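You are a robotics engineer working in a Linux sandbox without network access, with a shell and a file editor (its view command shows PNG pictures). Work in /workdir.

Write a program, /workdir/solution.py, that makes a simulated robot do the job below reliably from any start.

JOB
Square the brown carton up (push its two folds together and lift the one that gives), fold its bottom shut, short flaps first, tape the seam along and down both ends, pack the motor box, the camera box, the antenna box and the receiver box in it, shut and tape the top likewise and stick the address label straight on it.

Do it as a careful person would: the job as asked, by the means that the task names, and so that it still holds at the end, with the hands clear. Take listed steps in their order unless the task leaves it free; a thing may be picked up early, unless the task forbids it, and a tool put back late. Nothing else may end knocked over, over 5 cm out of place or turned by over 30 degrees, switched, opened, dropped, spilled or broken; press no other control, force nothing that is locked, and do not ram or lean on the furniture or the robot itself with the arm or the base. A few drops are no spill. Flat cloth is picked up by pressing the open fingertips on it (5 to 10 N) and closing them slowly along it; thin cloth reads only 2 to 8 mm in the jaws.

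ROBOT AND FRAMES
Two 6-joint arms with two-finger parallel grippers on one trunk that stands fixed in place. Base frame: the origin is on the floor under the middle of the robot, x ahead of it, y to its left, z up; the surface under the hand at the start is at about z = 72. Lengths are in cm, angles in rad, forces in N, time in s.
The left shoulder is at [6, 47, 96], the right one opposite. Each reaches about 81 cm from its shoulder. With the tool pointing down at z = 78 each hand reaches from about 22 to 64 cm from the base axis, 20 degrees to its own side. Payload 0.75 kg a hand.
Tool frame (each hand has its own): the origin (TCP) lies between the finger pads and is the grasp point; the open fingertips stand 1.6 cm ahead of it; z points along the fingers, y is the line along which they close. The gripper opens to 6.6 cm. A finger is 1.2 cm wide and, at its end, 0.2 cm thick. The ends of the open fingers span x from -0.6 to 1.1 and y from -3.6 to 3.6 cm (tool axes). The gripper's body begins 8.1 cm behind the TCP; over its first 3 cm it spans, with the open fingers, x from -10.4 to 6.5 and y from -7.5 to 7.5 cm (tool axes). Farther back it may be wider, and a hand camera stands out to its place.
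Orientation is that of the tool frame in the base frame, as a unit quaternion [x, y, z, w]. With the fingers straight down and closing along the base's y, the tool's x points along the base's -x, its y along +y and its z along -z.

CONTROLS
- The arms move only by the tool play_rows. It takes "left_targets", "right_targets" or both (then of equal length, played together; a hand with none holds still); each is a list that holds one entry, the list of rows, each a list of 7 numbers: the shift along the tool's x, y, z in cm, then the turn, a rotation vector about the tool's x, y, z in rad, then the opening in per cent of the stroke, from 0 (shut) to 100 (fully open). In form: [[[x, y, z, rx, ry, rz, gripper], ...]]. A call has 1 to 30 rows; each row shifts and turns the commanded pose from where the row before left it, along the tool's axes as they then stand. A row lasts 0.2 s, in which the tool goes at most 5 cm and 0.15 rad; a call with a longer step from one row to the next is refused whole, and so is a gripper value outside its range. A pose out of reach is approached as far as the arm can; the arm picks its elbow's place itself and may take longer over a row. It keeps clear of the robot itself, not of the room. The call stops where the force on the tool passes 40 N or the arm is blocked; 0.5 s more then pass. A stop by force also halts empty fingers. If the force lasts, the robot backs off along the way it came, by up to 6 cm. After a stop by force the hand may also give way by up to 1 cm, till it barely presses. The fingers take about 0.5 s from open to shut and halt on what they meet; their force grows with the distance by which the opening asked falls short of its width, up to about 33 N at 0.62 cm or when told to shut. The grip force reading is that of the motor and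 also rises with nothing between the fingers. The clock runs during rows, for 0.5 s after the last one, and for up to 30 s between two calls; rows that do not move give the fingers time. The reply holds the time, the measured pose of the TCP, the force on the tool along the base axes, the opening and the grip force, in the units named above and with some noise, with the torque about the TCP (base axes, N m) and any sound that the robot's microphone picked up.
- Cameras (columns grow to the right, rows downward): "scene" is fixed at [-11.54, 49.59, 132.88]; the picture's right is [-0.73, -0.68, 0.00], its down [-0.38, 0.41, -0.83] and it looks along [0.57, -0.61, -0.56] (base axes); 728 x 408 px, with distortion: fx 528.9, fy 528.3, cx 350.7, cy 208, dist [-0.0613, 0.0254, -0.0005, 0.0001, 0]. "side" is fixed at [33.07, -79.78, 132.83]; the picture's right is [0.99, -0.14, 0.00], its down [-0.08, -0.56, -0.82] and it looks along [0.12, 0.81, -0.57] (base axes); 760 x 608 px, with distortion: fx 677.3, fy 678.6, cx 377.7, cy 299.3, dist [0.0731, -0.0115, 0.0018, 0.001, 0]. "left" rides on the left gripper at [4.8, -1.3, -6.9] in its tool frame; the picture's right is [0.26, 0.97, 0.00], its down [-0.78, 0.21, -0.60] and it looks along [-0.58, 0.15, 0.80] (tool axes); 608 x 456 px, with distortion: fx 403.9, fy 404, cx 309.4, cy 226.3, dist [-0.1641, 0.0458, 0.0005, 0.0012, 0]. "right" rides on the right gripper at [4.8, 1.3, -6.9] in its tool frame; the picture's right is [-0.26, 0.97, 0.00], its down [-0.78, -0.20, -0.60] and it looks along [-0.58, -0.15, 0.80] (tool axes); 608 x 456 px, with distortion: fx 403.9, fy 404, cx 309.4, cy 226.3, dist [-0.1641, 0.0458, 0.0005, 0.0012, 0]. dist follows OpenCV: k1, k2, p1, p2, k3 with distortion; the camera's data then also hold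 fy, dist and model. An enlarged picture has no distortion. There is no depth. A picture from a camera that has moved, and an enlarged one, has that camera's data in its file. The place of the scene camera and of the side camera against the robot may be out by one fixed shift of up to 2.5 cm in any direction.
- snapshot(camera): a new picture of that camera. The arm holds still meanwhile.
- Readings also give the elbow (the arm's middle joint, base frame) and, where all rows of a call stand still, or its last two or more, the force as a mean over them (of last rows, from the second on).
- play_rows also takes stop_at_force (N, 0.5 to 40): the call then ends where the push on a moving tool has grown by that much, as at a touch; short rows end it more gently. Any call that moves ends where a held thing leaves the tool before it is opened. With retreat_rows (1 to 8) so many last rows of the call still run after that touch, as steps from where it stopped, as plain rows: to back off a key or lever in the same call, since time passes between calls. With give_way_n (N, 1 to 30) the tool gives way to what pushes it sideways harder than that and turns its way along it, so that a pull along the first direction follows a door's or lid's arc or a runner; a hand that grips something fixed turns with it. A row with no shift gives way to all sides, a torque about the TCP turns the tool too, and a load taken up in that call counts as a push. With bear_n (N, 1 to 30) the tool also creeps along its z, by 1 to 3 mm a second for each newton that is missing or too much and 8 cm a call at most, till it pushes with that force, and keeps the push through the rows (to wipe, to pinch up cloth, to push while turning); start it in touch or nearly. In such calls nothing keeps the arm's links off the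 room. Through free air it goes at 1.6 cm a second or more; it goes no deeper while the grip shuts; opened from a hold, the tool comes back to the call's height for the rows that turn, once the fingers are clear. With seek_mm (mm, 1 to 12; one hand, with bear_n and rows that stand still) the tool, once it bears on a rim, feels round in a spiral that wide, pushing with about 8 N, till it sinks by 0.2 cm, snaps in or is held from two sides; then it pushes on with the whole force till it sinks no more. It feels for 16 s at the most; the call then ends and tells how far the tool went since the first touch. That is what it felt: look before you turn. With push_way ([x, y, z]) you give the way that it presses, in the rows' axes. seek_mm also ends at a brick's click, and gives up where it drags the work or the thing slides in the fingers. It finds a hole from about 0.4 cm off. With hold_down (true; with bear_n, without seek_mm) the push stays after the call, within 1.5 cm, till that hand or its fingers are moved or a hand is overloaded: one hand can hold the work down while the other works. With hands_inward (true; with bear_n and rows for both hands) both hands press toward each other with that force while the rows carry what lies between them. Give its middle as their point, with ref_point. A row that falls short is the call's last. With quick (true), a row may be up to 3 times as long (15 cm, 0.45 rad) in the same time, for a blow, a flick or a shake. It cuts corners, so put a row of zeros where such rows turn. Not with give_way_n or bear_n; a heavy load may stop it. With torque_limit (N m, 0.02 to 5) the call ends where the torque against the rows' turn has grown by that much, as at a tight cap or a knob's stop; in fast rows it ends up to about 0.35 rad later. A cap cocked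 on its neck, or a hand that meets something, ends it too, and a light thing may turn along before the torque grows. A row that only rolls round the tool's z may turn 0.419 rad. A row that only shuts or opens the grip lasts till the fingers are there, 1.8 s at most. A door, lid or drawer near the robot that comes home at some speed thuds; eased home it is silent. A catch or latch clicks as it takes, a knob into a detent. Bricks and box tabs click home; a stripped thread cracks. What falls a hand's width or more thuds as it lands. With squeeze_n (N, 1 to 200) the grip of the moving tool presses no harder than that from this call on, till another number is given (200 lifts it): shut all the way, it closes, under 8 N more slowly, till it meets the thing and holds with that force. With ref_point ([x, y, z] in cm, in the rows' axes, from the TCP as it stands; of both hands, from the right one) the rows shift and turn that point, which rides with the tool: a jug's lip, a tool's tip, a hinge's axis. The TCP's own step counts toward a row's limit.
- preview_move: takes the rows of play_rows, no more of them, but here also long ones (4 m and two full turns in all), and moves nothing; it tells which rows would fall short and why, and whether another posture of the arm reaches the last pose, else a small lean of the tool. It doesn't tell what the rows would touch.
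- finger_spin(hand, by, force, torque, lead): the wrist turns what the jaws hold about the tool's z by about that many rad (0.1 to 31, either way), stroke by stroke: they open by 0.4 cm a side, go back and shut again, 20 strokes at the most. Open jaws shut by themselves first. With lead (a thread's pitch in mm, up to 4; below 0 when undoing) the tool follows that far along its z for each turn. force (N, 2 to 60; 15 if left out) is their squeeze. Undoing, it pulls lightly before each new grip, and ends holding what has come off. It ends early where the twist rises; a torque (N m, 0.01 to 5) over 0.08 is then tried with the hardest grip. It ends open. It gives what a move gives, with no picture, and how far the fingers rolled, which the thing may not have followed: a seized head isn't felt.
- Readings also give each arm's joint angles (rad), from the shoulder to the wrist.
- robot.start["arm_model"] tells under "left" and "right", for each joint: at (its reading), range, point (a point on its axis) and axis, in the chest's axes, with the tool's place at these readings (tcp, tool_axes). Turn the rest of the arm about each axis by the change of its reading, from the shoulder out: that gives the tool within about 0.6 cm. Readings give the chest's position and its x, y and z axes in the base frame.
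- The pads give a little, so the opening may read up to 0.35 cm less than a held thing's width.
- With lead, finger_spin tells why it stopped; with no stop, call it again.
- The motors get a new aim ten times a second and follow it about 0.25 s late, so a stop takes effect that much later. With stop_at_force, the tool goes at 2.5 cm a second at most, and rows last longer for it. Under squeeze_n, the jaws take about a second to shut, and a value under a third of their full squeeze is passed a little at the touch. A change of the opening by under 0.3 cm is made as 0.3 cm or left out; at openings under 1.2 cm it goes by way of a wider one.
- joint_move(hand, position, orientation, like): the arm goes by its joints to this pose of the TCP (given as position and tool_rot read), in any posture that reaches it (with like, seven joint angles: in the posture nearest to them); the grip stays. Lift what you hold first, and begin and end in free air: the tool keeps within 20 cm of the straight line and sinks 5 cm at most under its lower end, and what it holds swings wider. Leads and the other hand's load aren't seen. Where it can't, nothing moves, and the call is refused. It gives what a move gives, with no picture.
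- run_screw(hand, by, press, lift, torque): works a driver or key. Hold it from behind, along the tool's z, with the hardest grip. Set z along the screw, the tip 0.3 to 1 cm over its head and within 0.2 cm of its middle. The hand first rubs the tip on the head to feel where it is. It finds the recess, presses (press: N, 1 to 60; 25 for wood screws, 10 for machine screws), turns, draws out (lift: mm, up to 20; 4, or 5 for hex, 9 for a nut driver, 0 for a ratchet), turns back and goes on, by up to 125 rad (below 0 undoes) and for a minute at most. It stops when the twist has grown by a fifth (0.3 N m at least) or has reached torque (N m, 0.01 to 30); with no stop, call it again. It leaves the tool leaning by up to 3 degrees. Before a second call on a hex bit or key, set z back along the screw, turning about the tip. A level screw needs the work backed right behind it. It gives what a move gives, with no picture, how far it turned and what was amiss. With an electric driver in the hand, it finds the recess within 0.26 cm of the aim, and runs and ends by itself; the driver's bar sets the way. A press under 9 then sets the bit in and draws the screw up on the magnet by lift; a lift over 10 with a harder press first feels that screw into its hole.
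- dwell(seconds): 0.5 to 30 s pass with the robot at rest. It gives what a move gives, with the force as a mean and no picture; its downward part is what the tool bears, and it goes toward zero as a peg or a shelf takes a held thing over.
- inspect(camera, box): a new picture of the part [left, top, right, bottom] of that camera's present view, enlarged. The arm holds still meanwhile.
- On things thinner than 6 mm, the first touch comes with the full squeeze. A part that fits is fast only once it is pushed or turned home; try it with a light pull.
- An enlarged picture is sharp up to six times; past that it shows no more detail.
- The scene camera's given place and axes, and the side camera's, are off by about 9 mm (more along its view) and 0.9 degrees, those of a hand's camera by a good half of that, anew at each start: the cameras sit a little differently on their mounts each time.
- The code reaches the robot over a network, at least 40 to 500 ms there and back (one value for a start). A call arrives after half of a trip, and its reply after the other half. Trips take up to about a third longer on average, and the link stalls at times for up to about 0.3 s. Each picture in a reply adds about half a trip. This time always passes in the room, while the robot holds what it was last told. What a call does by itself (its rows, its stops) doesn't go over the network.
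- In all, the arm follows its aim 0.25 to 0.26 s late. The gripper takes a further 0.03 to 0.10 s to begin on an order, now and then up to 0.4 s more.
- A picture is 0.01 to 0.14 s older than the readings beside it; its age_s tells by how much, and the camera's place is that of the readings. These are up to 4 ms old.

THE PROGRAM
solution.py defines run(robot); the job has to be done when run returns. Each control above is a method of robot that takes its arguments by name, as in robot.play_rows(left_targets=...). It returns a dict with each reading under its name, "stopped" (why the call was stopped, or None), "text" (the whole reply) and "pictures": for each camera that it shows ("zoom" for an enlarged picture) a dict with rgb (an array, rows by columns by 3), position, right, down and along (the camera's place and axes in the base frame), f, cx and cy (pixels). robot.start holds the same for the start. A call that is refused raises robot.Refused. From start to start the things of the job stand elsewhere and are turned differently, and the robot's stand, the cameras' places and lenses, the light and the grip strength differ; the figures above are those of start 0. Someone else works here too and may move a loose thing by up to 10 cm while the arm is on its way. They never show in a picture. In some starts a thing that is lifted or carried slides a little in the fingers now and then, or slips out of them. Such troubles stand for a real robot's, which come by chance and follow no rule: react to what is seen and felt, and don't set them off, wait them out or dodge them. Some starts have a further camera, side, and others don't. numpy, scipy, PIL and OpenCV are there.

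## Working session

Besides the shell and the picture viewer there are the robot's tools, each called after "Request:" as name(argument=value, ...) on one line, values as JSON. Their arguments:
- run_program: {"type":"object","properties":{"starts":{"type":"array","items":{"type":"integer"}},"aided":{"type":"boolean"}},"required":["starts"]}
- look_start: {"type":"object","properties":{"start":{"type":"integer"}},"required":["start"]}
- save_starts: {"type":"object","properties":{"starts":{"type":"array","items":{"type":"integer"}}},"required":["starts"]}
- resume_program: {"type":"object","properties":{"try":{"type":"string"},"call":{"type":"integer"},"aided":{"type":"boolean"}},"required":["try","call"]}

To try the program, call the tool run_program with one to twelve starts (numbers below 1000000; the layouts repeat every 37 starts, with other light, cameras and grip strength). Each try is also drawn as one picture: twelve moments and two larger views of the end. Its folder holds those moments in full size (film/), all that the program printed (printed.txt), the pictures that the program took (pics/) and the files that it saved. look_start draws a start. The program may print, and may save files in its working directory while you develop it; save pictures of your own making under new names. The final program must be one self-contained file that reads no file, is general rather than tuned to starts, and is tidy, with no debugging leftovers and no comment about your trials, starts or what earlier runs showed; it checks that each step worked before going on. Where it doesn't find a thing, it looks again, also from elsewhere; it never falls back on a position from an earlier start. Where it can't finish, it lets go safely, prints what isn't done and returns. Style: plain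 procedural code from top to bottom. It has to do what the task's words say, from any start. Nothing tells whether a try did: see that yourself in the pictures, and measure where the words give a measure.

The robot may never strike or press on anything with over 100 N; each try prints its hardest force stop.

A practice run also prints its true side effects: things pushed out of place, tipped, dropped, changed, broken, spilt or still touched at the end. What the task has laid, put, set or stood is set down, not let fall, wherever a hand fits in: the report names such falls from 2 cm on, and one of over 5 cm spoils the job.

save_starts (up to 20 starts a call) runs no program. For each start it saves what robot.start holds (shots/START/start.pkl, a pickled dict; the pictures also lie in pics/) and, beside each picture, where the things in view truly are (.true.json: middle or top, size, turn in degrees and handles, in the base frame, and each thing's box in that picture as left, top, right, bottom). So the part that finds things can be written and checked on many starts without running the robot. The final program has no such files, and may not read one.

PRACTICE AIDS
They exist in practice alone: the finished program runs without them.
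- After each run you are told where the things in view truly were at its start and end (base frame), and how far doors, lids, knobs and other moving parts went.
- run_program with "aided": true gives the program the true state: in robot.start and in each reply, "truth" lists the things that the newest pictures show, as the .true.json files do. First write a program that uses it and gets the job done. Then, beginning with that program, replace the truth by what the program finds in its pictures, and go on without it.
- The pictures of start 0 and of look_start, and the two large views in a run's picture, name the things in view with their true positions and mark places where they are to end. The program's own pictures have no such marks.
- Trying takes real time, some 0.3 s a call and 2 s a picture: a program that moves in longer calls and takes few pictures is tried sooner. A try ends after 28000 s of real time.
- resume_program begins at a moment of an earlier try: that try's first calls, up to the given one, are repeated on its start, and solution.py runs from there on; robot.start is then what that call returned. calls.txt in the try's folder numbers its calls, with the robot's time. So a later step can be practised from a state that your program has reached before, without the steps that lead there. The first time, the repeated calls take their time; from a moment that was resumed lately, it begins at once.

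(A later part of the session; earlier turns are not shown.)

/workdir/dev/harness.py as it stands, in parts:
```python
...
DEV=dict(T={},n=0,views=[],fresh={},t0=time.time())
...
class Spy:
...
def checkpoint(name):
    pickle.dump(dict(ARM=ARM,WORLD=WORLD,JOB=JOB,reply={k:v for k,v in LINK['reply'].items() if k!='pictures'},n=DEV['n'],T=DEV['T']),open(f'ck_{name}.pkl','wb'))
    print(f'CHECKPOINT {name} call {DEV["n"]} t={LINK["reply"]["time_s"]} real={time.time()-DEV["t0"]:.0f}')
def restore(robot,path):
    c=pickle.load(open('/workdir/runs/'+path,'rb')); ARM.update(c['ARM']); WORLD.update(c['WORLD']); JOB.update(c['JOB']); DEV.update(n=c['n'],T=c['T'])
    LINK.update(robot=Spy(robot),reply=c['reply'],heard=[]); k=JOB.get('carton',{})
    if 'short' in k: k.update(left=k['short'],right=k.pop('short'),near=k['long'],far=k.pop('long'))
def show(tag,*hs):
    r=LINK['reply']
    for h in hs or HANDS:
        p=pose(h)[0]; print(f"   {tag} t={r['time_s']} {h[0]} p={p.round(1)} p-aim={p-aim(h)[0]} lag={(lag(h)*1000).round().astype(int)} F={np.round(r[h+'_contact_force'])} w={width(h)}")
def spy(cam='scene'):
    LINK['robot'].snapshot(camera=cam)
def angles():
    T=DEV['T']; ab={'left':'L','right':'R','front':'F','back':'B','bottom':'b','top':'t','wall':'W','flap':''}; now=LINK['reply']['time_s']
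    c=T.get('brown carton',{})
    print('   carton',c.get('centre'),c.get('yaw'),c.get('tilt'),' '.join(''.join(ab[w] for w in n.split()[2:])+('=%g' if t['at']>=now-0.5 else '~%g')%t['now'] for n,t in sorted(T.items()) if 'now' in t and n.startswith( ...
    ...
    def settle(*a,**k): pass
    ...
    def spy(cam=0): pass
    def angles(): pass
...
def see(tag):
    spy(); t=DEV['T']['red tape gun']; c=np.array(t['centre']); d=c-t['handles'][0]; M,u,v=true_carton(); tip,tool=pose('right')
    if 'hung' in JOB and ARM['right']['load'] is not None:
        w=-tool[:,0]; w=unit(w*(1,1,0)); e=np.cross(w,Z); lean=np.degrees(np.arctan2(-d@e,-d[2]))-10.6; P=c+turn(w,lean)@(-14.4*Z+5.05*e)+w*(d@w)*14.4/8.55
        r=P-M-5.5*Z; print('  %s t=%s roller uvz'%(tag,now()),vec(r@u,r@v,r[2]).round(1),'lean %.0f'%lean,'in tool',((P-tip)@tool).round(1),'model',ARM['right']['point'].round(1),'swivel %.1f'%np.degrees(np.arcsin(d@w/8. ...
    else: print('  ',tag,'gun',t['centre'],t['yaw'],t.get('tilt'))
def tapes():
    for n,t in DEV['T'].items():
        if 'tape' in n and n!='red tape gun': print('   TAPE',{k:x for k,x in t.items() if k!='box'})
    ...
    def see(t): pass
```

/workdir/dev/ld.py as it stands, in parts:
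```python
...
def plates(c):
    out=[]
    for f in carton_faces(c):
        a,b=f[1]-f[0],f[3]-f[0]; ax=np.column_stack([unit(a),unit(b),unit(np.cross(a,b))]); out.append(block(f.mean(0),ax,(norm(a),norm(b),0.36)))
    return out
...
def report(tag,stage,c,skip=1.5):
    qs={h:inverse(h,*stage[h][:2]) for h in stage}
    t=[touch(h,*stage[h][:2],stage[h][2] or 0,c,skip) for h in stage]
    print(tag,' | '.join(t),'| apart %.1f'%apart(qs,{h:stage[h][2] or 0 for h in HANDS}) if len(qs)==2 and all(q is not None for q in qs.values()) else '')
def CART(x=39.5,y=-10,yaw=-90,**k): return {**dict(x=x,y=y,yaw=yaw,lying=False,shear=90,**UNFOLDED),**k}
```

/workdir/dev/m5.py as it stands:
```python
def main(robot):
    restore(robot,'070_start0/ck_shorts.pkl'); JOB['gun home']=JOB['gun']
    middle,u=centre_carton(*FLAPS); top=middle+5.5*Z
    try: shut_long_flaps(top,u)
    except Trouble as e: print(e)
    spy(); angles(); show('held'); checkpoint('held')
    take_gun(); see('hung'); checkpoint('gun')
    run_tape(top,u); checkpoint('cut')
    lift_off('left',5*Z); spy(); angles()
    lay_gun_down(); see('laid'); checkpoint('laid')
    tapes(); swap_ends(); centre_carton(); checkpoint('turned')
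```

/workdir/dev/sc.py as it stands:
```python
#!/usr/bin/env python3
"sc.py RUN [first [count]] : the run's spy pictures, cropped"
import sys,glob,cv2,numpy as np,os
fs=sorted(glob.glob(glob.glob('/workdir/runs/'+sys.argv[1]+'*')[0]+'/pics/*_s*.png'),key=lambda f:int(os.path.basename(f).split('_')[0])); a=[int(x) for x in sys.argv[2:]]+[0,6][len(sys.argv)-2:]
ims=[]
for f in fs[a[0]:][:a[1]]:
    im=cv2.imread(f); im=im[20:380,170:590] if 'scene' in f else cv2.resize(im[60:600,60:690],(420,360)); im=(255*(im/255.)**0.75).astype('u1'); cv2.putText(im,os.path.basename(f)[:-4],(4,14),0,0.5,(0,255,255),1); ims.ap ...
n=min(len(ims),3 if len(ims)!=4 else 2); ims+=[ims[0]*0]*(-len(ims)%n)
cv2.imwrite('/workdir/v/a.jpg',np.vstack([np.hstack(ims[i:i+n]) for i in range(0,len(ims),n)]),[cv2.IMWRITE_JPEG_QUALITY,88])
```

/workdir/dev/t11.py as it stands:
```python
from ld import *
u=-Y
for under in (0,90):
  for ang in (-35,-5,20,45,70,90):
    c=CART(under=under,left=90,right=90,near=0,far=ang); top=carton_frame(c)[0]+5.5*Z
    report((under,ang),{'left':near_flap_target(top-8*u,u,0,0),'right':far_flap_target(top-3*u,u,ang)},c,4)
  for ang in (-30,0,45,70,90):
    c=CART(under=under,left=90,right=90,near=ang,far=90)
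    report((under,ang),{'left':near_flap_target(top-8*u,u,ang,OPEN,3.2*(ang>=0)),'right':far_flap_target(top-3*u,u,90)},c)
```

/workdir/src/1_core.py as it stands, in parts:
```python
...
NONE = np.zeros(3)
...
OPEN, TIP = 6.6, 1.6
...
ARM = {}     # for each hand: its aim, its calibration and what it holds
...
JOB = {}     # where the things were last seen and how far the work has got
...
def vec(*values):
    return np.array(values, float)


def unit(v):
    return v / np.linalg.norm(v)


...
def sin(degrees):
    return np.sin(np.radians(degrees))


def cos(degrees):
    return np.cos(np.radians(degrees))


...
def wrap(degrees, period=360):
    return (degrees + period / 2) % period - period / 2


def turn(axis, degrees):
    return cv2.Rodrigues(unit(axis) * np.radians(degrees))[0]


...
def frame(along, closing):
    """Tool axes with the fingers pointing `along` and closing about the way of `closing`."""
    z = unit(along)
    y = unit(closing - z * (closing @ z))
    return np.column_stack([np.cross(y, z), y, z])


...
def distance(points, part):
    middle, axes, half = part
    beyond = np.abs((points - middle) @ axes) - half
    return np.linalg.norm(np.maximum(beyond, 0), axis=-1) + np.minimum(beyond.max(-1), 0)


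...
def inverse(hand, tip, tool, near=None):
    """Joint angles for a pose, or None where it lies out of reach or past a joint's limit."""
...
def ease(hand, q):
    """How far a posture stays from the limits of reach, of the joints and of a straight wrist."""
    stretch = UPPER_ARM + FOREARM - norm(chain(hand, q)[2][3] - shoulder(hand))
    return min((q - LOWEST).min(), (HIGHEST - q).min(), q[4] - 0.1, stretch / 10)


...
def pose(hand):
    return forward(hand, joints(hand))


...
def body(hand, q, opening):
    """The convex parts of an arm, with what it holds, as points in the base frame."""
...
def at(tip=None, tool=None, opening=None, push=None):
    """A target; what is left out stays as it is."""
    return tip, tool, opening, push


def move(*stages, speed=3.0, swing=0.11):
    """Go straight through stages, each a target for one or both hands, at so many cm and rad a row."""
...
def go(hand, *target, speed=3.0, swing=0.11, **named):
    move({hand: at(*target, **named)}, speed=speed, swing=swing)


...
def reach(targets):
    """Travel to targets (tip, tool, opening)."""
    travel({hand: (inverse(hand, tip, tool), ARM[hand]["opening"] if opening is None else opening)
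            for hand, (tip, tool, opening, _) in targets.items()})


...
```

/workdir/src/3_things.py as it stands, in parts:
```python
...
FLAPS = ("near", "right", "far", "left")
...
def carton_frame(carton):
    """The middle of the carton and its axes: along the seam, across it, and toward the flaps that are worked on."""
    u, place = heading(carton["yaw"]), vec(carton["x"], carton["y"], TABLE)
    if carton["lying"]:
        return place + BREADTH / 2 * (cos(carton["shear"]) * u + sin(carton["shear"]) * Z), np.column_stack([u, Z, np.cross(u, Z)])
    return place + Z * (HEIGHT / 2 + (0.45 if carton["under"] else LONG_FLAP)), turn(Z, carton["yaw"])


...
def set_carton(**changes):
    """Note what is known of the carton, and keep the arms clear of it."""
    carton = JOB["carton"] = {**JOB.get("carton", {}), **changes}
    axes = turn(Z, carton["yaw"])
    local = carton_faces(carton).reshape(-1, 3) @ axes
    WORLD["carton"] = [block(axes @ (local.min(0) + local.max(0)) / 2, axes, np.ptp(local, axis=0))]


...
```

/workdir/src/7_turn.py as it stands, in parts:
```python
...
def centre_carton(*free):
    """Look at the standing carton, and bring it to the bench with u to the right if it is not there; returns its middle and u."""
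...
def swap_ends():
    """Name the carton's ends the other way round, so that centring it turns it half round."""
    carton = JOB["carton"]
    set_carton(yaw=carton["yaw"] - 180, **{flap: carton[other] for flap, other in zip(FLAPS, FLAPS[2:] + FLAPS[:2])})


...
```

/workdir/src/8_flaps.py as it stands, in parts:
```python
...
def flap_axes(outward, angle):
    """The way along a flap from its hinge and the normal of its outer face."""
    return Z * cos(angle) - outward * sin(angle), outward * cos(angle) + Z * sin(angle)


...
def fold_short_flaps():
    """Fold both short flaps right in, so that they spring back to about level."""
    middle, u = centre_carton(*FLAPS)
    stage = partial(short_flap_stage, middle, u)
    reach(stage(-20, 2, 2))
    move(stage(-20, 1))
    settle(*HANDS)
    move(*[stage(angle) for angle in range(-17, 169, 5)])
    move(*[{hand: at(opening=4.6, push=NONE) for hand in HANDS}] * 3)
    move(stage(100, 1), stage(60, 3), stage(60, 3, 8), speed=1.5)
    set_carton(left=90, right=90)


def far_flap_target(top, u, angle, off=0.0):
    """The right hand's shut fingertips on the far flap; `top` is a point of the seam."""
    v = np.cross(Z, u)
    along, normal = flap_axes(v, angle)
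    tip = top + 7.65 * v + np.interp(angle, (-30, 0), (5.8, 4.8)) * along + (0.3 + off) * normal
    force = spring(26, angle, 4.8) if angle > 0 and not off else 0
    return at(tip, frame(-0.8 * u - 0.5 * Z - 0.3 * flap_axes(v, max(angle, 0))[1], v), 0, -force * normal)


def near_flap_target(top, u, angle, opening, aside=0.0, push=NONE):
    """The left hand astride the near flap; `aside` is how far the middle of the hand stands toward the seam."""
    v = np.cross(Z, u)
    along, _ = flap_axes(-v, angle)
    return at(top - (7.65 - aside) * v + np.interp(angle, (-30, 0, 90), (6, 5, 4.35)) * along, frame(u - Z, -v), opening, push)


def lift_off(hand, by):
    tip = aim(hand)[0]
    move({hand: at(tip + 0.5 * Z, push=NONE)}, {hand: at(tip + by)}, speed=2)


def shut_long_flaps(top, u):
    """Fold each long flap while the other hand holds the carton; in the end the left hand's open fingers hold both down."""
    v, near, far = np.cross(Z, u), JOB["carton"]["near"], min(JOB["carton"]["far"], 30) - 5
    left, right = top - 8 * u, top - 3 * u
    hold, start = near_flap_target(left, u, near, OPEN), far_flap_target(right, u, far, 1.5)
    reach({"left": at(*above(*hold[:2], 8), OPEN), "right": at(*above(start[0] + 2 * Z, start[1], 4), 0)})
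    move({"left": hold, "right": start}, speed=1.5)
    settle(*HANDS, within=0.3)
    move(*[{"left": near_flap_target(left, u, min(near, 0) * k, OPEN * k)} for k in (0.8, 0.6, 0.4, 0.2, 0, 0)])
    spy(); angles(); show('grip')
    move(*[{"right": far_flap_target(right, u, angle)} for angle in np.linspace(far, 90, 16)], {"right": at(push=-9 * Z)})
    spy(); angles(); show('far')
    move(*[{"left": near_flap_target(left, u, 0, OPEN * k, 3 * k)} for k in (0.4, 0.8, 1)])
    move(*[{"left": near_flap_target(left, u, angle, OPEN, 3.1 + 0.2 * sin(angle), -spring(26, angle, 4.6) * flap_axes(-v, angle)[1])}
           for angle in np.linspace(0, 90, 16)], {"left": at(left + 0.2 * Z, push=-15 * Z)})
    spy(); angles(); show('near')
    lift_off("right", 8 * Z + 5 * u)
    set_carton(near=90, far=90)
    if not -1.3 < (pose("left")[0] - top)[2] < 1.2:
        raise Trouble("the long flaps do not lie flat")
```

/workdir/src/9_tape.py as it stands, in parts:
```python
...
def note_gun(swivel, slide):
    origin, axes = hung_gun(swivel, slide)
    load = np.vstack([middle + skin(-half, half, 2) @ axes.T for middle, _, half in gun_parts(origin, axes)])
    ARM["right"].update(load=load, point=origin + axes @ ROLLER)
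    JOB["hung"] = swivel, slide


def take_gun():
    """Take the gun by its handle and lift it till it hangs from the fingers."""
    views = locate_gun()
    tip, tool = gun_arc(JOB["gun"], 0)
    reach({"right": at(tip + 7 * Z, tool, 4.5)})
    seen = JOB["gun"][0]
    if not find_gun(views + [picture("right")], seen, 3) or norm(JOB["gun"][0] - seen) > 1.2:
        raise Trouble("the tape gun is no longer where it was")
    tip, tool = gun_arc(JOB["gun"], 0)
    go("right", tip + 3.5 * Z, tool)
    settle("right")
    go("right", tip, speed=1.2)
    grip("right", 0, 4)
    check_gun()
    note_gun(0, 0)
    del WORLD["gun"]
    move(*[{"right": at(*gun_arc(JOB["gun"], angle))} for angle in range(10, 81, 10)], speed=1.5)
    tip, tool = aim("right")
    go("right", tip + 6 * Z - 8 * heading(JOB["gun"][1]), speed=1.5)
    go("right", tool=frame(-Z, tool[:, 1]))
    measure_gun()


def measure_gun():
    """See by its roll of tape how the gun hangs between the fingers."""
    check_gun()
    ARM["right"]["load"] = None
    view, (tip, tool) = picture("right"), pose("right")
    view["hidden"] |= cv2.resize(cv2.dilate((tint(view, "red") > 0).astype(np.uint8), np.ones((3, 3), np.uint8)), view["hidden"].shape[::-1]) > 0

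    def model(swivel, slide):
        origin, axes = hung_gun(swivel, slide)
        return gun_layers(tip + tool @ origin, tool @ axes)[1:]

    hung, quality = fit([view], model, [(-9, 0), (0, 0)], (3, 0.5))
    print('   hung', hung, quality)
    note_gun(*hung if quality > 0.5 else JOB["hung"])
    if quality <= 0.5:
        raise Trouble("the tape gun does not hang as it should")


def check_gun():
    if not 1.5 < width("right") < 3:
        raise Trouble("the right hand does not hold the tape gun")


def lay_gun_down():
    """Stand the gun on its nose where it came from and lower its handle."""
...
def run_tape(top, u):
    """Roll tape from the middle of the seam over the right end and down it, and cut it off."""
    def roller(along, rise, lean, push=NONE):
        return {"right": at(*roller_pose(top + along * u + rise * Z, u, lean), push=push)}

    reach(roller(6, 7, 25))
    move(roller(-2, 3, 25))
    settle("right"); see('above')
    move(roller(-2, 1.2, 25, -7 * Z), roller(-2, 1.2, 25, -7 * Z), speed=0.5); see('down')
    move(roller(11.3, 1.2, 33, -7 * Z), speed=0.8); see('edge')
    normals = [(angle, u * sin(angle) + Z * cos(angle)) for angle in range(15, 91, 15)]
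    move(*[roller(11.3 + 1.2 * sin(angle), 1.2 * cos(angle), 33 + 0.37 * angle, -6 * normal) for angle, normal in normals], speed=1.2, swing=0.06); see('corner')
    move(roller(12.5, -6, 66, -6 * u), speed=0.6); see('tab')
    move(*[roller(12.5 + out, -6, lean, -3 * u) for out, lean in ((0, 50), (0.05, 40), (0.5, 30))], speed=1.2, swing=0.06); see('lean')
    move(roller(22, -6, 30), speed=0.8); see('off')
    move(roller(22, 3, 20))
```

```bash
cd /workdir && sed -i 's/frame(-0.8 \* u - 0.5 \* Z - 0.3 \* flap_axes(v, max(angle, 0))\[1\], v)/frame(-0.8 * u - 0.6 * Z - 0.3 * flap_axes(v, max(angle, 0))[1], -v)/; s/left, right = top - 8 \* u, top - 3 \* u/left, right = top - 8 * u, top - 2 * u/' src/8_flaps.py; cd dev; sed -i 's/top-3\*u/top-2*u/' t11.py; python3 t11.py | cut -d'|' -f2,3 | tail -11; cd ..; dev/mk dev/m5.py && dev/mock.py 0 070_start0/ck_shorts.pkl | tail -2
```

```text
 e0.31 q6 -1.6 f+/Ff 0.0 lens/Ff -0.0 | apart 9.0
 e0.42 q6 -1.7 f+/Ff 0.4 lens/Ff -0.1 | apart 9.0
 e0.51 q6 -1.6 f+/Ff -0.1 lens/Ff 0.3 | apart 9.0
 e0.60 q6 -1.6 f+/Ff 0.7 lens/Ff 0.9 | apart 9.0
 e0.65 q6 -1.7 f+/Ff 1.6 lens/Ff 1.8 | apart 9.0
 e0.60 q6 -1.7 f+/Ff 2.2 lens/Ff 2.5 | apart 8.3
 e0.60 q6 -1.7 f+/Ff 0.6 lens/Ff 2.5 | apart 9.0
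 e0.60 q6 -1.7 f+/Ff 0.6 lens/Ff 2.5 | apart 6.5
 e0.60 q6 -1.7 f+/Ff 0.6 rail/Nf 0.8 | apart 6.0
 e0.60 q6 -1.7 f+/Ff 0.6 lens/Nf 1.0 | apart 5.4
 e0.60 q6 -1.7 f+/Ff 0.6 lens/Ff 2.5 | apart 5.2
04:32:48
END t 409.8 calls 209 real 3
MOCK OK 51 calls 409.8 s
```

```bash
cd /workdir/dev && cat > t11.py <<'E'
from ld import *
ARM.update(left=dict(load=None),right=dict(load=None))
u,v=-Y,X; res=[]
cases=[(0,a,0) for a in (-5,20,45,70,90)]+[(90,a,0) for a in (-35,-15,90)]+[(0,90,n) for n in (30,50,70)]
PL={k:plates(CART(under=k[0],left=90,right=90,far=k[1],near=k[2])) for k in cases}
for uu in (-2,0,1.5):
 for el in (40,48,55,62):
  for az in (0,12,24,36):
   for roll in range(0,360,30):
    d=-(cos(el)*(u*cos(az)+v*sin(az))+sin(el)*Z); tool=turn(d,roll)@frame(d,v); E=9; C=9
    for k in cases:
        top=carton_frame(CART(under=k[0]))[0]+5.5*Z; tip=far_flap_target(top+uu*u,u,k[1])[0]
        qs=[inverse('right',tip+o,tool) for o in (NONE,vec(2.5,2,0),vec(2.5,-5,0))]
        if any(q is None for q in qs): E=-1; break
        E=min(E,*[ease('right',q) for q in qs]); P=np.vstack(body('right',qs[0],0)[2:6]); C=min(C,*[distance(P,p).min() for p in PL[k]])
        if C<1: break
    if E>0.05 and C>=1: res.append((round(min(C,3)+4*min(E,0.3),2),round(C,1),round(E,2),uu,el,az,roll,qs[0][3:].round(1)))
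for r in sorted(res,key=lambda r:-r[0])[:14]: print(r)
E
python3 t11.py
```

```text
(np.float64(3.95), np.float64(2.7), 0.31, 1.5, 62, 12, 270, array([0.5, 1.1, 0.3]))
(np.float64(3.85), np.float64(2.7), np.float64(0.37), 1.5, 55, 12, 30, array([0.7, 1. , 2.3]))
(np.float64(3.74), np.float64(2.5), 0.31, 1.5, 62, 12, 30, array([0.5, 1.1, 2.4]))
(3.68, np.float64(3.6), 0.17, 1.5, 48, 24, 30, array([0.8, 1.2, 2.2]))
(3.56, np.float64(3.5), 0.14, 1.5, 55, 24, 30, array([0.7, 1.2, 2.3]))
(np.float64(3.55), np.float64(2.6), 0.23, 0, 62, 12, 270, array([0.5, 1.1, 0.4]))
(np.float64(3.54), np.float64(2.3), np.float64(0.37), 1.5, 48, 12, 30, array([0.8, 1. , 2.1]))
(np.float64(3.48), np.float64(2.3), np.float64(0.37), 1.5, 55, 12, 270, array([0.7, 1. , 0.2]))
(np.float64(3.42), np.float64(2.2), np.float64(0.37), 1.5, 40, 12, 30, array([1. , 1.1, 1.9]))
(3.41, np.float64(3.7), 0.1, 1.5, 62, 24, 30, array([0.5, 1.2, 2.4]))
(3.41, np.float64(3.1), 0.1, 1.5, 62, 24, 240, array([ 0.5,  1.2, -0.2]))
(3.41, np.float64(3.3), 0.1, 1.5, 62, 24, 270, array([0.5, 1.2, 0.4]))
(np.float64(3.37), np.float64(2.6), np.float64(0.19), 1.5, 40, 24, 30, array([0.9, 1.3, 2. ]))
(np.float64(3.3), np.float64(2.9), 0.1, 1.5, 62, 24, 0, array([0.5, 1.2, 1.9]))
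```

```bash
cd /workdir && python3 - <<'E'
p='src/8_flaps.py'; s=open(p).read()
s=s.replace('frame(-0.8 * u - 0.6 * Z - 0.3 * flap_axes(v, max(angle, 0))[1], -v)','frame(-0.47 * u - 0.1 * v - 0.88 * Z, -u)')
s=s.replace('left, right = top - 8 * u, top - 2 * u','left, right = top - 2 * u, top + 0.5 * u')
s=s.replace('''    move(*[{"left": near_flap_target(left, u, 0, OPEN * k, 3 * k)} for k in (0.4, 0.8, 1)])
''','''    move(*[{"left": near_flap_target(left, u, 0, OPEN * k, k)} for k in (0.3, 0.6, 1)])
    left = top - 8 * u
    move({"left": near_flap_target(left, u, 0, OPEN, 1.5)}, speed=2)
''')
open(p,'w').write(s)
E
cd dev; cat > t11.py <<'E'
from ld import *
u=-Y; d=unit(-0.47*u-0.1*X-0.88*Z); print(turn(d,270)@frame(d,X), frame(d,-u))
for under in (0,):
  for ang in (-5,20,45,70,90):
    c=CART(under=under,left=90,right=90,near=0,far=ang); top=carton_frame(c)[0]+5.5*Z
    report((under,ang),{'left':near_flap_target(top-2*u,u,0,0),'right':far_flap_target(top+.5*u,u,ang)},c,4)
  report('open',{'left':near_flap_target(top-2*u,u,0,OPEN,1),'right':far_flap_target(top+.5*u,u,90)},c)
  for ang in (0,45,70,90):
    c=CART(under=under,left=90,right=90,near=ang,far=90)
    report((under,ang),{'left':near_flap_target(top-8*u,u,ang,OPEN,3.2*(ang>=0)),'right':far_flap_target(top+.5*u,u,90)},c)
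E
python3 t11.py; cd ..; dev/mk dev/m5.py && dev/mock.py 0 070_start0/ck_shorts.pkl | tail -2
```

```text
[[-1.   -0.   -0.1 ]
 [-0.05  0.88  0.47]
 [ 0.09  0.47 -0.88]] [[-0.99  0.05 -0.1 ]
 [ 0.    0.88  0.47]
 [ 0.11  0.47 -0.88]]
(0, -5) e0.56 q6 2.1 f+/Nf -0.1 rail/Nf 3.0 | e0.62 q6 0.5 f-/Ff 0.9 rail/Ff 2.6 | apart 9.0
(0, 20) e0.56 q6 2.1 f+/Nf -0.1 rail/Nf 3.0 | e0.70 q6 0.5 f-/Ff 1.3 rail/Ff 2.7 | apart 8.6
(0, 45) e0.56 q6 2.1 f+/Nf -0.1 rail/Nf 3.0 | e0.75 q6 0.4 f-/Ff 1.6 rail/Ff 3.3 | apart 7.1
(0, 70) e0.56 q6 2.1 f+/Nf -0.1 rail/Nf 3.0 | e0.77 q6 0.4 f-/Ff 2.7 rail/Ff 4.3 | apart 6.1
(0, 90) e0.56 q6 2.1 f+/Nf -0.1 rail/Nf 3.0 | e0.76 q6 0.4 f-/Ff 3.0 rail/Rf 4.6 | apart 5.9
open e0.58 q6 2.1 f+/Nf 2.0 rail/Nf 3.0 | e0.76 q6 0.4 f-/Ff 1.0 rail/Rf 4.6 | apart 4.2
(0, 0) e0.61 q6 1.9 f+/Nf -0.2 rail/Nf 5.8 | e0.76 q6 0.4 f-/Ff 1.0 rail/Rf 4.6 | apart 8.5
(0, 45) e0.64 q6 1.9 f+/Nf 0.1 rail/Nf 5.8 | e0.76 q6 0.4 f-/Ff 1.0 lens/Nf 3.6 | apart 8.2
(0, 70) e0.63 q6 1.8 f+/Nf 0.2 rail/Nf 6.5 | e0.76 q6 0.4 f-/Ff 1.0 rail/Nf 3.4 | apart 7.9
(0, 90) e0.60 q6 1.8 f-/Ff 0.2 rail/Lf 6.8 | e0.76 q6 0.4 f-/Ff 1.0 rail/Rf 4.6 | apart 7.9
04:33:38
END t 410.7 calls 210 real 3
MOCK OK 52 calls 410.7 s
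```

Request:
resume_program(try="070_start0", call=158, aided=true)

```text
start 0: the program ran to its end; ended at 440 s after 90 calls; force stops 0; side effects: ct motor is still touched; ct camera is still touched; ct antenna is still touched; ct receiver is still touched; picture: runs/074_start0/film.png
truly, at the start (base frame, cm): brown carton middle [44.3, -10.8, 72.2], turned -108.0 degrees; motor box middle [37.4, 23.9, 74.0], turned 157.0 degrees; brown carton inside top [40.1, -9.4, 79.8], turned -108.0 degrees; camera box middle [31.3, 6.9, 73.8], turned 117.0 degrees; antenna box middle [46.6, 22.0, 73.4], turned -79.0 degrees; receiver box middle [41.0, 9.2, 73.2], turned 88.0 degrees; address label middle [56.1, 13.2, 79.5], turned -66.0 degrees; label feeder middle [59.6, 14.8, 75.7], turned -66.0 degrees; brown carton left bottom flap middle [37.3, -4.9, 72.8], turned to 0.0 degrees (shut 90.0, open 0.0); brown carton back bottom flap middle [31.3, -22.4, 73.1], turned to 0.0 degrees (shut 90.0, open 0.0); brown carton front bottom flap middle [35.9, -8.1, 72.2], turned to 0.0 degrees (shut 90.0, open 0.0); brown carton back wall middle [39.8, -25.1, 73.1], turned to 178.0 degrees (shut 90.0, open 0.0); brown carton right bottom flap middle [30.6, -25.8, 72.4], turned to -0.0 degrees (shut 90.0, open 0.0); brown carton left wall middle [45.4, -7.5, 72.8], turned to 2.0 degrees (shut 90.0, open 0.0); brown carton right wall middle [38.7, -28.4, 72.4], turned to 2.0 degrees (shut 90.0, open 0.0); brown carton back top flap middle [48.2, -27.8, 73.1], turned to 0.0 degrees (shut 90.0, open 0.0)
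truly, at the end (base frame, cm): brown carton middle [47.1, -9.8, 84.6], turned 90.0 degrees; motor box middle [13.9, 4.6, 85.3], turned 89.0 degrees; brown carton inside top [39.4, -9.8, 89.1], turned 90.0 degrees; camera box middle [14.1, -5.1, 85.1], turned 178.0 degrees; antenna box middle [4.0, 4.7, 84.7], turned 179.0 degrees; receiver box middle [3.9, -4.9, 84.5], turned -1.0 degrees; address label middle [56.1, 13.2, 79.5], turned -66.0 degrees; brown carton right bottom flap middle [39.3, -2.1, 89.4], turned to 88.6 degrees (shut 90.0, open 0.0); brown carton left bottom flap middle [39.5, -16.8, 89.4], turned to 89.2 degrees (shut 90.0, open 0.0); brown carton right wall middle [39.5, 1.7, 84.6], turned to 87.4 degrees (shut 90.0, open 0.0); brown carton left wall middle [39.4, -20.7, 84.6], turned to 87.4 degrees (shut 90.0, open 0.0); brown carton back bottom flap middle [31.9, -9.1, 93.5], turned to 2.9 degrees (shut 90.0, open 0.0); brown carton front bottom flap middle [44.2, -9.8, 92.2], turned to 50.2 degrees (shut 90.0, open 0.0); brown carton back wall middle [31.8, -9.1, 84.6], turned to 92.6 degrees (shut 90.0, open 0.0); brown carton right top flap middle [39.5, 1.7, 76.2], turned to -0.0 degrees (shut 90.0, open 0.0); brown carton left top flap middle [39.4, -20.7, 76.2], turned to -0.0 degrees (shut 90.0, open 0.0)
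truly, parts that move: brown carton left bottom flap turns from 90 (shut) to 0 (open) degrees: 0 at the start, 0 to 90 on the way, 89.2 at the end; brown carton back bottom flap turns from 90 (shut) to 0 (open) degrees: 0 at the start, 0 to 13.7 on the way, 2.9 at the end; brown carton front bottom flap turns from 90 (shut) to 0 (open) degrees: 0 at the start, 0 to 90.3 on the way, 50.2 at the end; brown carton back wall turns from 90 (shut) to 0 (open) degrees: 178 at the start, 87.6 to 178 on the way, 92.6 at the end; brown carton right bottom flap turns from 90 (shut) to 0 (open) degrees: -0 at the start, -0 to 90 on the way, 88.6 at the end; brown carton left wall turns from 90 (shut) to 0 (open) degrees: 2 at the start, 2 to 92.4 on the way, 87.4 at the end; brown carton right wall turns from 90 (shut) to 0 (open) degrees: 2 at the start, 2 to 92.4 on the way, 87.4 at the end; brown carton back top flap turns from 90 (shut) to 0 (open) degrees: 0 at the start, -1.5 to 1.4 on the way, 0.2 at the end
] -133.0 90 Bb=2.8 Bt~-0.7 BW=92.6 Fb=90.3 Ft=5.5 Lb=90 Lt=-0 LW=87.4 Rb=90 Rt~-0 RW=87.4
   held t=302.3 l p=[38.3 -1.3 89.9] p-aim=[-0.88 -0.37 -0.45] lag=[-19  -4   2  28  -4 -37] F=[ 3. -6. 11.] w=6.58
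   held t=302.3 r p=[ 42.1 -14.5  97.9] p-aim=[ 0.15 -0.09 -0.58] lag=[  1 -13   3   6  -1  -8] F=[ 2.  1. -7.] w=0.0
CHECKPOINT held call 174 t=302.3 real=36
     306.8 gun err [0.2 0.9] yaw -0.2 q=0.74 cpu 0.4 
     309.2 gun err [0.2 0.9] yaw 0.7 q=0.46 cpu 0.4 
   hung [-7.32  0.43] 0.831242634960868
  hung t=325.3 roller uvz [ 20.4  55.4 -11.1] lean -0 in tool [-3.1 -4.3 21.3] model [-3.1 -3.4 20.5] swivel 10.2 F [-18.   1. -11.] w 2.16 M [38.3 -0.7 84.6] -141 
CHECKPOINT gun call 189 t=325.3 real=62
  above t=332.7 roller uvz [ 1.1 11.1  2.6] lean 25 in tool [-1.6 -3.8 21. ] model [-3.1 -3.4 20.5] swivel -2.0 F [ -6.  -6. -11.] w 2.16 M [34.5  3.6 84.6] -159 
  down t=334.4 roller uvz [ 1.  13.5 -1.4] lean 22 in tool [-1.6 -3.9 21.1] model [-3.1 -3.4 20.5] swivel -2.7 F [17. 13.  6.] w 2.16 M [34.2  4.3 84.6] -160 
  edge t=339.4 roller uvz [ 6.5 26.2 -1.2] lean 30 in tool [-1.2 -3.8 21.1] model [-3.1 -3.4 20.5] swivel -2.6 F [14.  3. -0.] w 2.16 M [34.2  4.3 84.6] -160 
  corner t=342.6 roller uvz [ 5.5 23.4  1.4] lean 69 in tool [-1.1 -3.4 20.8] model [-3.1 -3.4 20.5] swivel 4.8 F [ 0.  1. -1.] w 2.16 M [34.2  4.3 84.6] -160 
  tab t=345.3 roller uvz [ 5.3 23.6 -5.2] lean 67 in tool [-1.1 -3.7 20.8] model [-3.1 -3.4 20.5] swivel 4.4 F [ 2. -1.  0.] w 2.16 M [34.2  4.3 84.6] -160 
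  lean t=348.5 roller uvz [ 6.  23.9 -5.8] lean 32 in tool [-1.4 -4.1 20.9] model [-3.1 -3.4 20.5] swivel -0.5 F [-8. -0. -9.] w 2.16 M [34.2  4.3 84.6] -160 
  off t=351.7 roller uvz [ 9.8 34.  -6.7] lean 30 in tool [-1.1 -3.9 21. ] model [-3.1 -3.4 20.5] swivel -1.6 F [-1.  0. -9.] w 2.16 M [34.2  4.3 84.6] -160 
CHECKPOINT cut call 208 t=353.2 real=95
   carton [31.6, 11.5, 84.6] -160.0 90 Bb=2.9 Bt~-0.1 BW~89.8 Fb=50.2 Ft~1.5 Lb=89.3 Lt~-0 LW=90.2 Rb=88.8 Rt~-0 RW~90.2
   laid gun [50.7, -50.1, 74.9] -6.0 0
CHECKPOINT laid call 217 t=369.9 real=114
     374.6 carton  x 34.0 y 4.2 yaw -336.9 err [-0.6 -0.3  0.1] yaw 3.1 q=0.89 cpu 1.8
     400.5 carton  x 41.2 y -10.1 yaw -397.8 err [-0.4  0.5  0.1] yaw 0.2 q=0.94 cpu 0.3
     420.9 carton  x 41.3 y -8.8 yaw -445.6 err [-0.5  1.   0.1] yaw 0.4 q=0.94 cpu 0.3
     440.0 carton  x 38.9 y -9.0 yaw -89.1 err [-0.5  0.9  0.1] yaw 0.9 q=0.94 cpu 0.3
CHECKPOINT turned call 248 t=440.0 real=188
END t 440.0 calls 248 real 188
```

```bash
cd /workdir && head -11 runs/074_start0/printed.txt | cut -c1-200; dev/sc.py 074 1 3
```

```text
     275.8 carton  x 39.2 y -8.9 yaw -90.4 N0 R93 F0 L93 err [-0.1  0.4  0.1] yaw 0.6 q=0.91 cpu 1.4
   carton [31.7, -9.2, 84.7] -91.0 90 Bb=0 Bt=1.4 BW=90.7 Fb=0.1 Ft=0.1 Lb=89.6 Lt~-0 LW=89.3 Rb=89.1 Rt~-0 RW=89.3
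   grip t=287.9 l p=[31.4 -6.9 95. ] p-aim=[-0.09 -0.1  -0.16] lag=[-5 -2 -1  6  7 -3] F=[ 2. -4.  0.] w=0.22
   grip t=287.9 r p=[49.2 -9.4 94.9] p-aim=[0.14 0.06 0.  ] lag=[ 0 -8 16  3 -8 -5] F=[1. 0. 4.] w=0.0
   carton [27.9, -10.3, 84.6] -96.0 90 Bb=13.6 Bt=-1.5 BW=87.6 Fb=4.3 Ft~0.1 Lb=89.5 Lt~-0 LW=92.4 Rb=89 Rt=-0 RW=92.4
   far t=292.3 l p=[28.3 -8.1 95.1] p-aim=[-3.17 -1.26 -0.09] lag=[-56   0  -1  -1  -7 -13] F=[-4. -4.  1.] w=0.28
   far t=292.3 r p=[ 44.2 -11.3  89.8] p-aim=[ 2.16 -1.91 -0.66] lag=[ 41 -11   6  36  16   5] F=[10.  0.  7.] w=0.0
   carton [30.4, 0.4, 84.6] -133.0 90 Bb=3.3 Bt=-0.7 BW=92.6 Fb=90.3 Ft~0.1 Lb=90 Lt=-0 LW=87.4 Rb=90 Rt~-0 RW=87.4
   near t=299.7 l p=[38.3 -1.3 89.9] p-aim=[-0.86 -0.44 -0.45] lag=[-19  -6   4  24  -4 -35] F=[ 5. -9. 10.] w=6.58
   near t=299.7 r p=[ 42.2 -10.1  89.1] p-aim=[ 0.22 -0.69 -1.38] lag=[  1 -19  -3  36   5   0] F=[ 0. -0.  2.] w=0.0
   carton [30.3, 0.5, 84.6] -133.0 90 Bb=2.8 Bt~-0.7 BW=92.6 Fb=90.3 Ft=5.5 Lb=90 Lt=-0 LW=87.4 Rb=90 Rt~-0 RW=87.4
```

View /workdir/v/a.jpg

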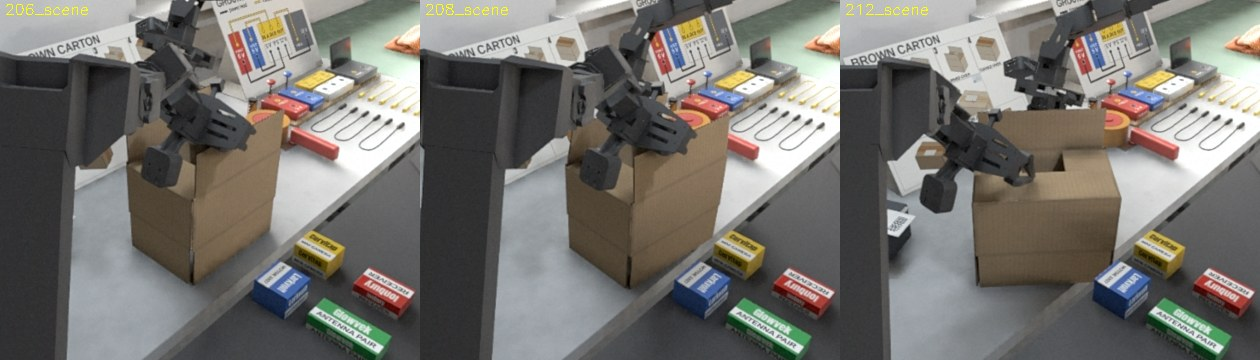

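```bash
cd /workdir && python3 - <<'E'
p='src/8_flaps.py'; s=open(p).read()
s=s.replace('''    move(*[stage(angle) for angle in range(-17, 169, 5)])
''','''    move(*[stage(angle) for angle in range(-17, 169, 5)], *[{hand: at(*target[:2], 0, NONE) for hand, target in stage(175).items()}] * 4); show('pinch'); spy(); angles()
''').replace("set_carton(left=90, right=90)","set_carton(left=95, right=95)")
s=s.replace('''    move(*[{"right": far_flap_target(right, u, angle)} for angle in np.linspace(far, 90, 16)], {"right": at(push=-9 * Z)})''',
'''    targets = [far_flap_target(right, u, angle) for angle in np.linspace(far, 90, 16)]
    move(*[{"right": target, "left": at(push=-(target[3] @ v) * v)} for target in targets], {"right": at(push=-9 * Z)})''')
open(p,'w').write(s)
p='src/9_tape.py'; s=open(p).read()
s=s.replace('''    go("right", tool=frame(-Z, tool[:, 1]))
    measure_gun()
''','''    go("right", tool=frame(-Z, tool[:, 1]))
    check_gun()
''').replace("    note_gun(0, 0)\n","    note_gun(-6, 0)\n").replace('note_gun(*hung if quality > 0.5 else JOB["hung"])','note_gun(hung[0] if quality > 0.5 else -6, 0)')
s=s.replace('''    reach(roller(6, 7, 25))
    move(roller(-2, 3, 25))
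    settle("right"); see('above')
    move(roller(-2, 1.2, 25, -7 * Z), roller(-2, 1.2, 25, -7 * Z), speed=0.5); see('down')
''','''    reach(roller(24, 5, 10)); see('beside')
    measure_gun()
    move(roller(6, 5, 25), roller(-2, 3, 25))
    settle("right"); see('above')
    move(*[roller(-2, 0.6, 25, -4 * Z)] * 2, speed=0.5); see('down')
    tip, tool = pose("right")
    note_gun(JOB["hung"][0], ((top - tip - tool @ ARM["right"]["point"])[2] + 1.2) / cos(25)); print('  slide',JOB['hung'])
    move(roller(-2, 1.2, 25, -7 * Z))
''')
open(p,'w').write(s)
E
cat > dev/m5.py <<'E'
def main(robot):
    restore(robot,'070_start0/ck_stood.pkl'); JOB['gun home']=JOB['gun']
    fold_short_flaps(); checkpoint('shorts')
    middle,u=centre_carton(*FLAPS); top=middle+5.5*Z
    shut_long_flaps(top,u); checkpoint('held')
    if abs(wrap(DEV['T']['brown carton']['yaw']+90))>12: return
    take_gun(); see('hung'); checkpoint('gun')
    run_tape(top,u); checkpoint('cut')
    lift_off('left',5*Z); spy(); angles()
    lay_gun_down(); see('laid'); checkpoint('laid')
    tapes(); swap_ends(); centre_carton(); checkpoint('turned')
E
dev/mk dev/m5.py
```

```text
04:38:46
```

Request:
resume_program(try="070_start0", call=147, aided=true)

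```text
start 0: the program ran to its end; ended at 306 s after 26 calls; force stops 0; side effects: ct carton front bottom is still touched; ct motor is still touched; ct camera is still touched; ct antenna is still touched; ct receiver is still touched; picture: runs/075_start0/film.png
truly, at the start (base frame, cm): brown carton middle [44.3, -10.8, 72.2], turned -108.0 degrees; motor box middle [37.4, 23.9, 74.0], turned 157.0 degrees; brown carton inside top [40.1, -9.4, 79.8], turned -108.0 degrees; camera box middle [31.3, 6.9, 73.8], turned 117.0 degrees; antenna box middle [46.6, 22.0, 73.4], turned -79.0 degrees; receiver box middle [41.0, 9.2, 73.2], turned 88.0 degrees; address label middle [56.1, 13.2, 79.5], turned -66.0 degrees; label feeder middle [59.6, 14.8, 75.7], turned -66.0 degrees; brown carton left bottom flap middle [37.3, -4.9, 72.8], turned to 0.0 degrees (shut 90.0, open 0.0); brown carton back bottom flap middle [31.3, -22.4, 73.1], turned to 0.0 degrees (shut 90.0, open 0.0); brown carton front bottom flap middle [35.9, -8.1, 72.2], turned to 0.0 degrees (shut 90.0, open 0.0); brown carton back wall middle [39.8, -25.1, 73.1], turned to 178.0 degrees (shut 90.0, open 0.0); brown carton right bottom flap middle [30.6, -25.8, 72.4], turned to -0.0 degrees (shut 90.0, open 0.0); brown carton left wall middle [45.4, -7.5, 72.8], turned to 2.0 degrees (shut 90.0, open 0.0); brown carton right wall middle [38.7, -28.4, 72.4], turned to 2.0 degrees (shut 90.0, open 0.0); brown carton back top flap middle [48.2, -27.8, 73.1], turned to 0.0 degrees (shut 90.0, open 0.0)
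truly, at the end (base frame, cm): brown carton middle [30.7, 0.9, 84.6], turned -137.0 degrees; motor box middle [13.9, 4.6, 85.3], turned 89.0 degrees; brown carton inside top [35.9, -4.7, 89.1], turned -137.0 degrees; camera box middle [14.1, -5.1, 85.1], turned 178.0 degrees; antenna box middle [4.0, 4.7, 84.7], turned 179.0 degrees; receiver box middle [3.9, -4.9, 84.5], turned -1.0 degrees; address label middle [56.1, 13.2, 79.5], turned -66.0 degrees; brown carton left bottom flap middle [41.0, 0.2, 88.9], turned to 96.3 degrees (shut 90.0, open 0.0); brown carton front bottom flap middle [33.3, -1.9, 89.7], turned to 90.5 degrees (shut 90.0, open 0.0); brown carton back bottom flap middle [40.5, -10.5, 93.5], turned to 4.0 degrees (shut 90.0, open 0.0); brown carton left wall middle [43.8, 2.7, 84.6], turned to 87.4 degrees (shut 90.0, open 0.0); brown carton back wall middle [40.7, -10.8, 84.6], turned to 92.6 degrees (shut 90.0, open 0.0); brown carton right bottom flap middle [30.4, -10.1, 88.9], turned to 96.5 degrees (shut 90.0, open 0.0); brown carton left top flap middle [43.9, 2.7, 76.1], turned to -0.0 degrees (shut 90.0, open 0.0); brown carton front top flap middle [30.9, 0.6, 75.7], turned to 5.9 degrees (shut 90.0, open 0.0); brown carton right wall middle [27.5, -12.6, 84.6], turned to 87.4 degrees (shut 90.0, open 0.0)
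truly, parts that move: brown carton left bottom flap turns from 90 (shut) to 0 (open) degrees: 0 at the start, 0 to 172 on the way, 96.3 at the end; brown carton back bottom flap turns from 90 (shut) to 0 (open) degrees: 0 at the start, 0 to 14.5 on the way, 4 at the end; brown carton front bottom flap turns from 90 (shut) to 0 (open) degrees: 0 at the start, 0 to 90.5 on the way, 90.5 at the end; brown carton back wall turns from 90 (shut) to 0 (open) degrees: 178 at the start, 83.9 to 178 on the way, 92.6 at the end; brown carton right bottom flap turns from 90 (shut) to 0 (open) degrees: -0 at the start, -0 to 172 on the way, 96.5 at the end; brown carton left wall turns from 90 (shut) to 0 (open) degrees: 2 at the start, 2 to 96.1 on the way, 87.4 at the end; brown carton right wall turns from 90 (shut) to 0 (open) degrees: 2 at the start, 2 to 96.1 on the way, 87.4 at the end; brown carton back top flap turns from 90 (shut) to 0 (open) degrees: 0 at the start, -3.8 to 1.3 on the way, -1.2 at the end
     251.1 carton  x 38.9 y -9.0 yaw -89.4 N0 R0 F0 L0 err [-0.2  0.3  0.1] yaw 0.6 q=0.95 cpu 1.0
   pinch t=267.7 l p=[42.1  1.8 84.7] p-aim=[-0.15 -0.3  -0.49] lag=[ -3 -13  10  -6   2  -6] F=[ 11. -19.   1.] w=0.9
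   pinch t=267.7 r p=[ 42.6 -19.8  85.1] p-aim=[ 0.12  0.25 -0.  ] lag=[ -3  -5   6   4   3 -14] F=[ 8. 10. -1.] w=0.84
   carton [31.7, -9.4, 84.7] -91.0 90 Bb=0 Bt=1.2 BW=90.1 Fb~0.1 Ft~0.6 Lb=172 Lt=0 LW=89.9 Rb=172 Rt=-0 RW=89.9
CHECKPOINT shorts call 158 t=273.5 real=98
     277.8 carton  x 39.1 y -9.0 yaw -90.3 N0 R95 F0 L95 err [-0.1  0.2  0.1] yaw 0.7 q=0.92 cpu 1.4
   carton [31.8, -9.3, 84.6] -91.0 90 Bb=0 Bt=1.3 BW=90.8 Fb=0.2 Ft=0.3 Lb=96.5 Lt~-0 LW=89.2 Rb=96.6 Rt~-0 RW=89.2
   grip t=291.0 l p=[31.7 -7.1 95.1] p-aim=[ 0.18 -0.17 -0.09] lag=[-2 -5  5  7  9 -5] F=[ 3. -2.  4.] w=0.22
   grip t=291.0 r p=[48.9 -9.4 94.6] p-aim=[-0.05  0.16 -0.33] lag=[-1 -6 -2 -5  5 -6] F=[3. 2. 3.] w=0.0
   carton [28.3, -10.3, 84.5] -96.0 90 Bb=14.5 Bt=-0.6 BW=92.4 Fb=5.6 Ft~0.3 Lb=96.4 Lt~-0 LW=87.6 Rb=96.5 Rt=-0 RW=87.6
   far t=295.4 l p=[28.9 -8.1 94.9] p-aim=[-2.62 -1.16 -0.24] lag=[-47  -5   2  -3  -4 -15] F=[-4. -2.  6.] w=0.28
   far t=295.4 r p=[ 44.5 -11.8  89.7] p-aim=[ 2.52 -2.33 -0.72] lag=[ 56 -11   0  23  19   6] F=[ 7. -4.  8.] w=0.0
   carton [30.7, 0.8, 84.6] -137.0 90 Bb=4 Bt=-1.2 BW=92.6 Fb=90.5 Ft~0.3 Lb=96.3 Lt=-0 LW=87.4 Rb=96.5 Rt~-0 RW=87.4
   near t=302.9 l p=[38.4 -1.4 90. ] p-aim=[-0.76 -0.37 -0.38] lag=[-19  -4   6  37  -2 -48] F=[-0. -3. 10.] w=6.58
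   near t=302.9 r p=[ 42.  -10.3  88.8] p-aim=[ 0.04 -0.76 -1.7 ] lag=[  2 -20 -14  30  10  -1] F=[2. 0. 4.] w=0.0
CHECKPOINT held call 173 t=305.5 real=134
END t 305.5 calls 173 real 134
```

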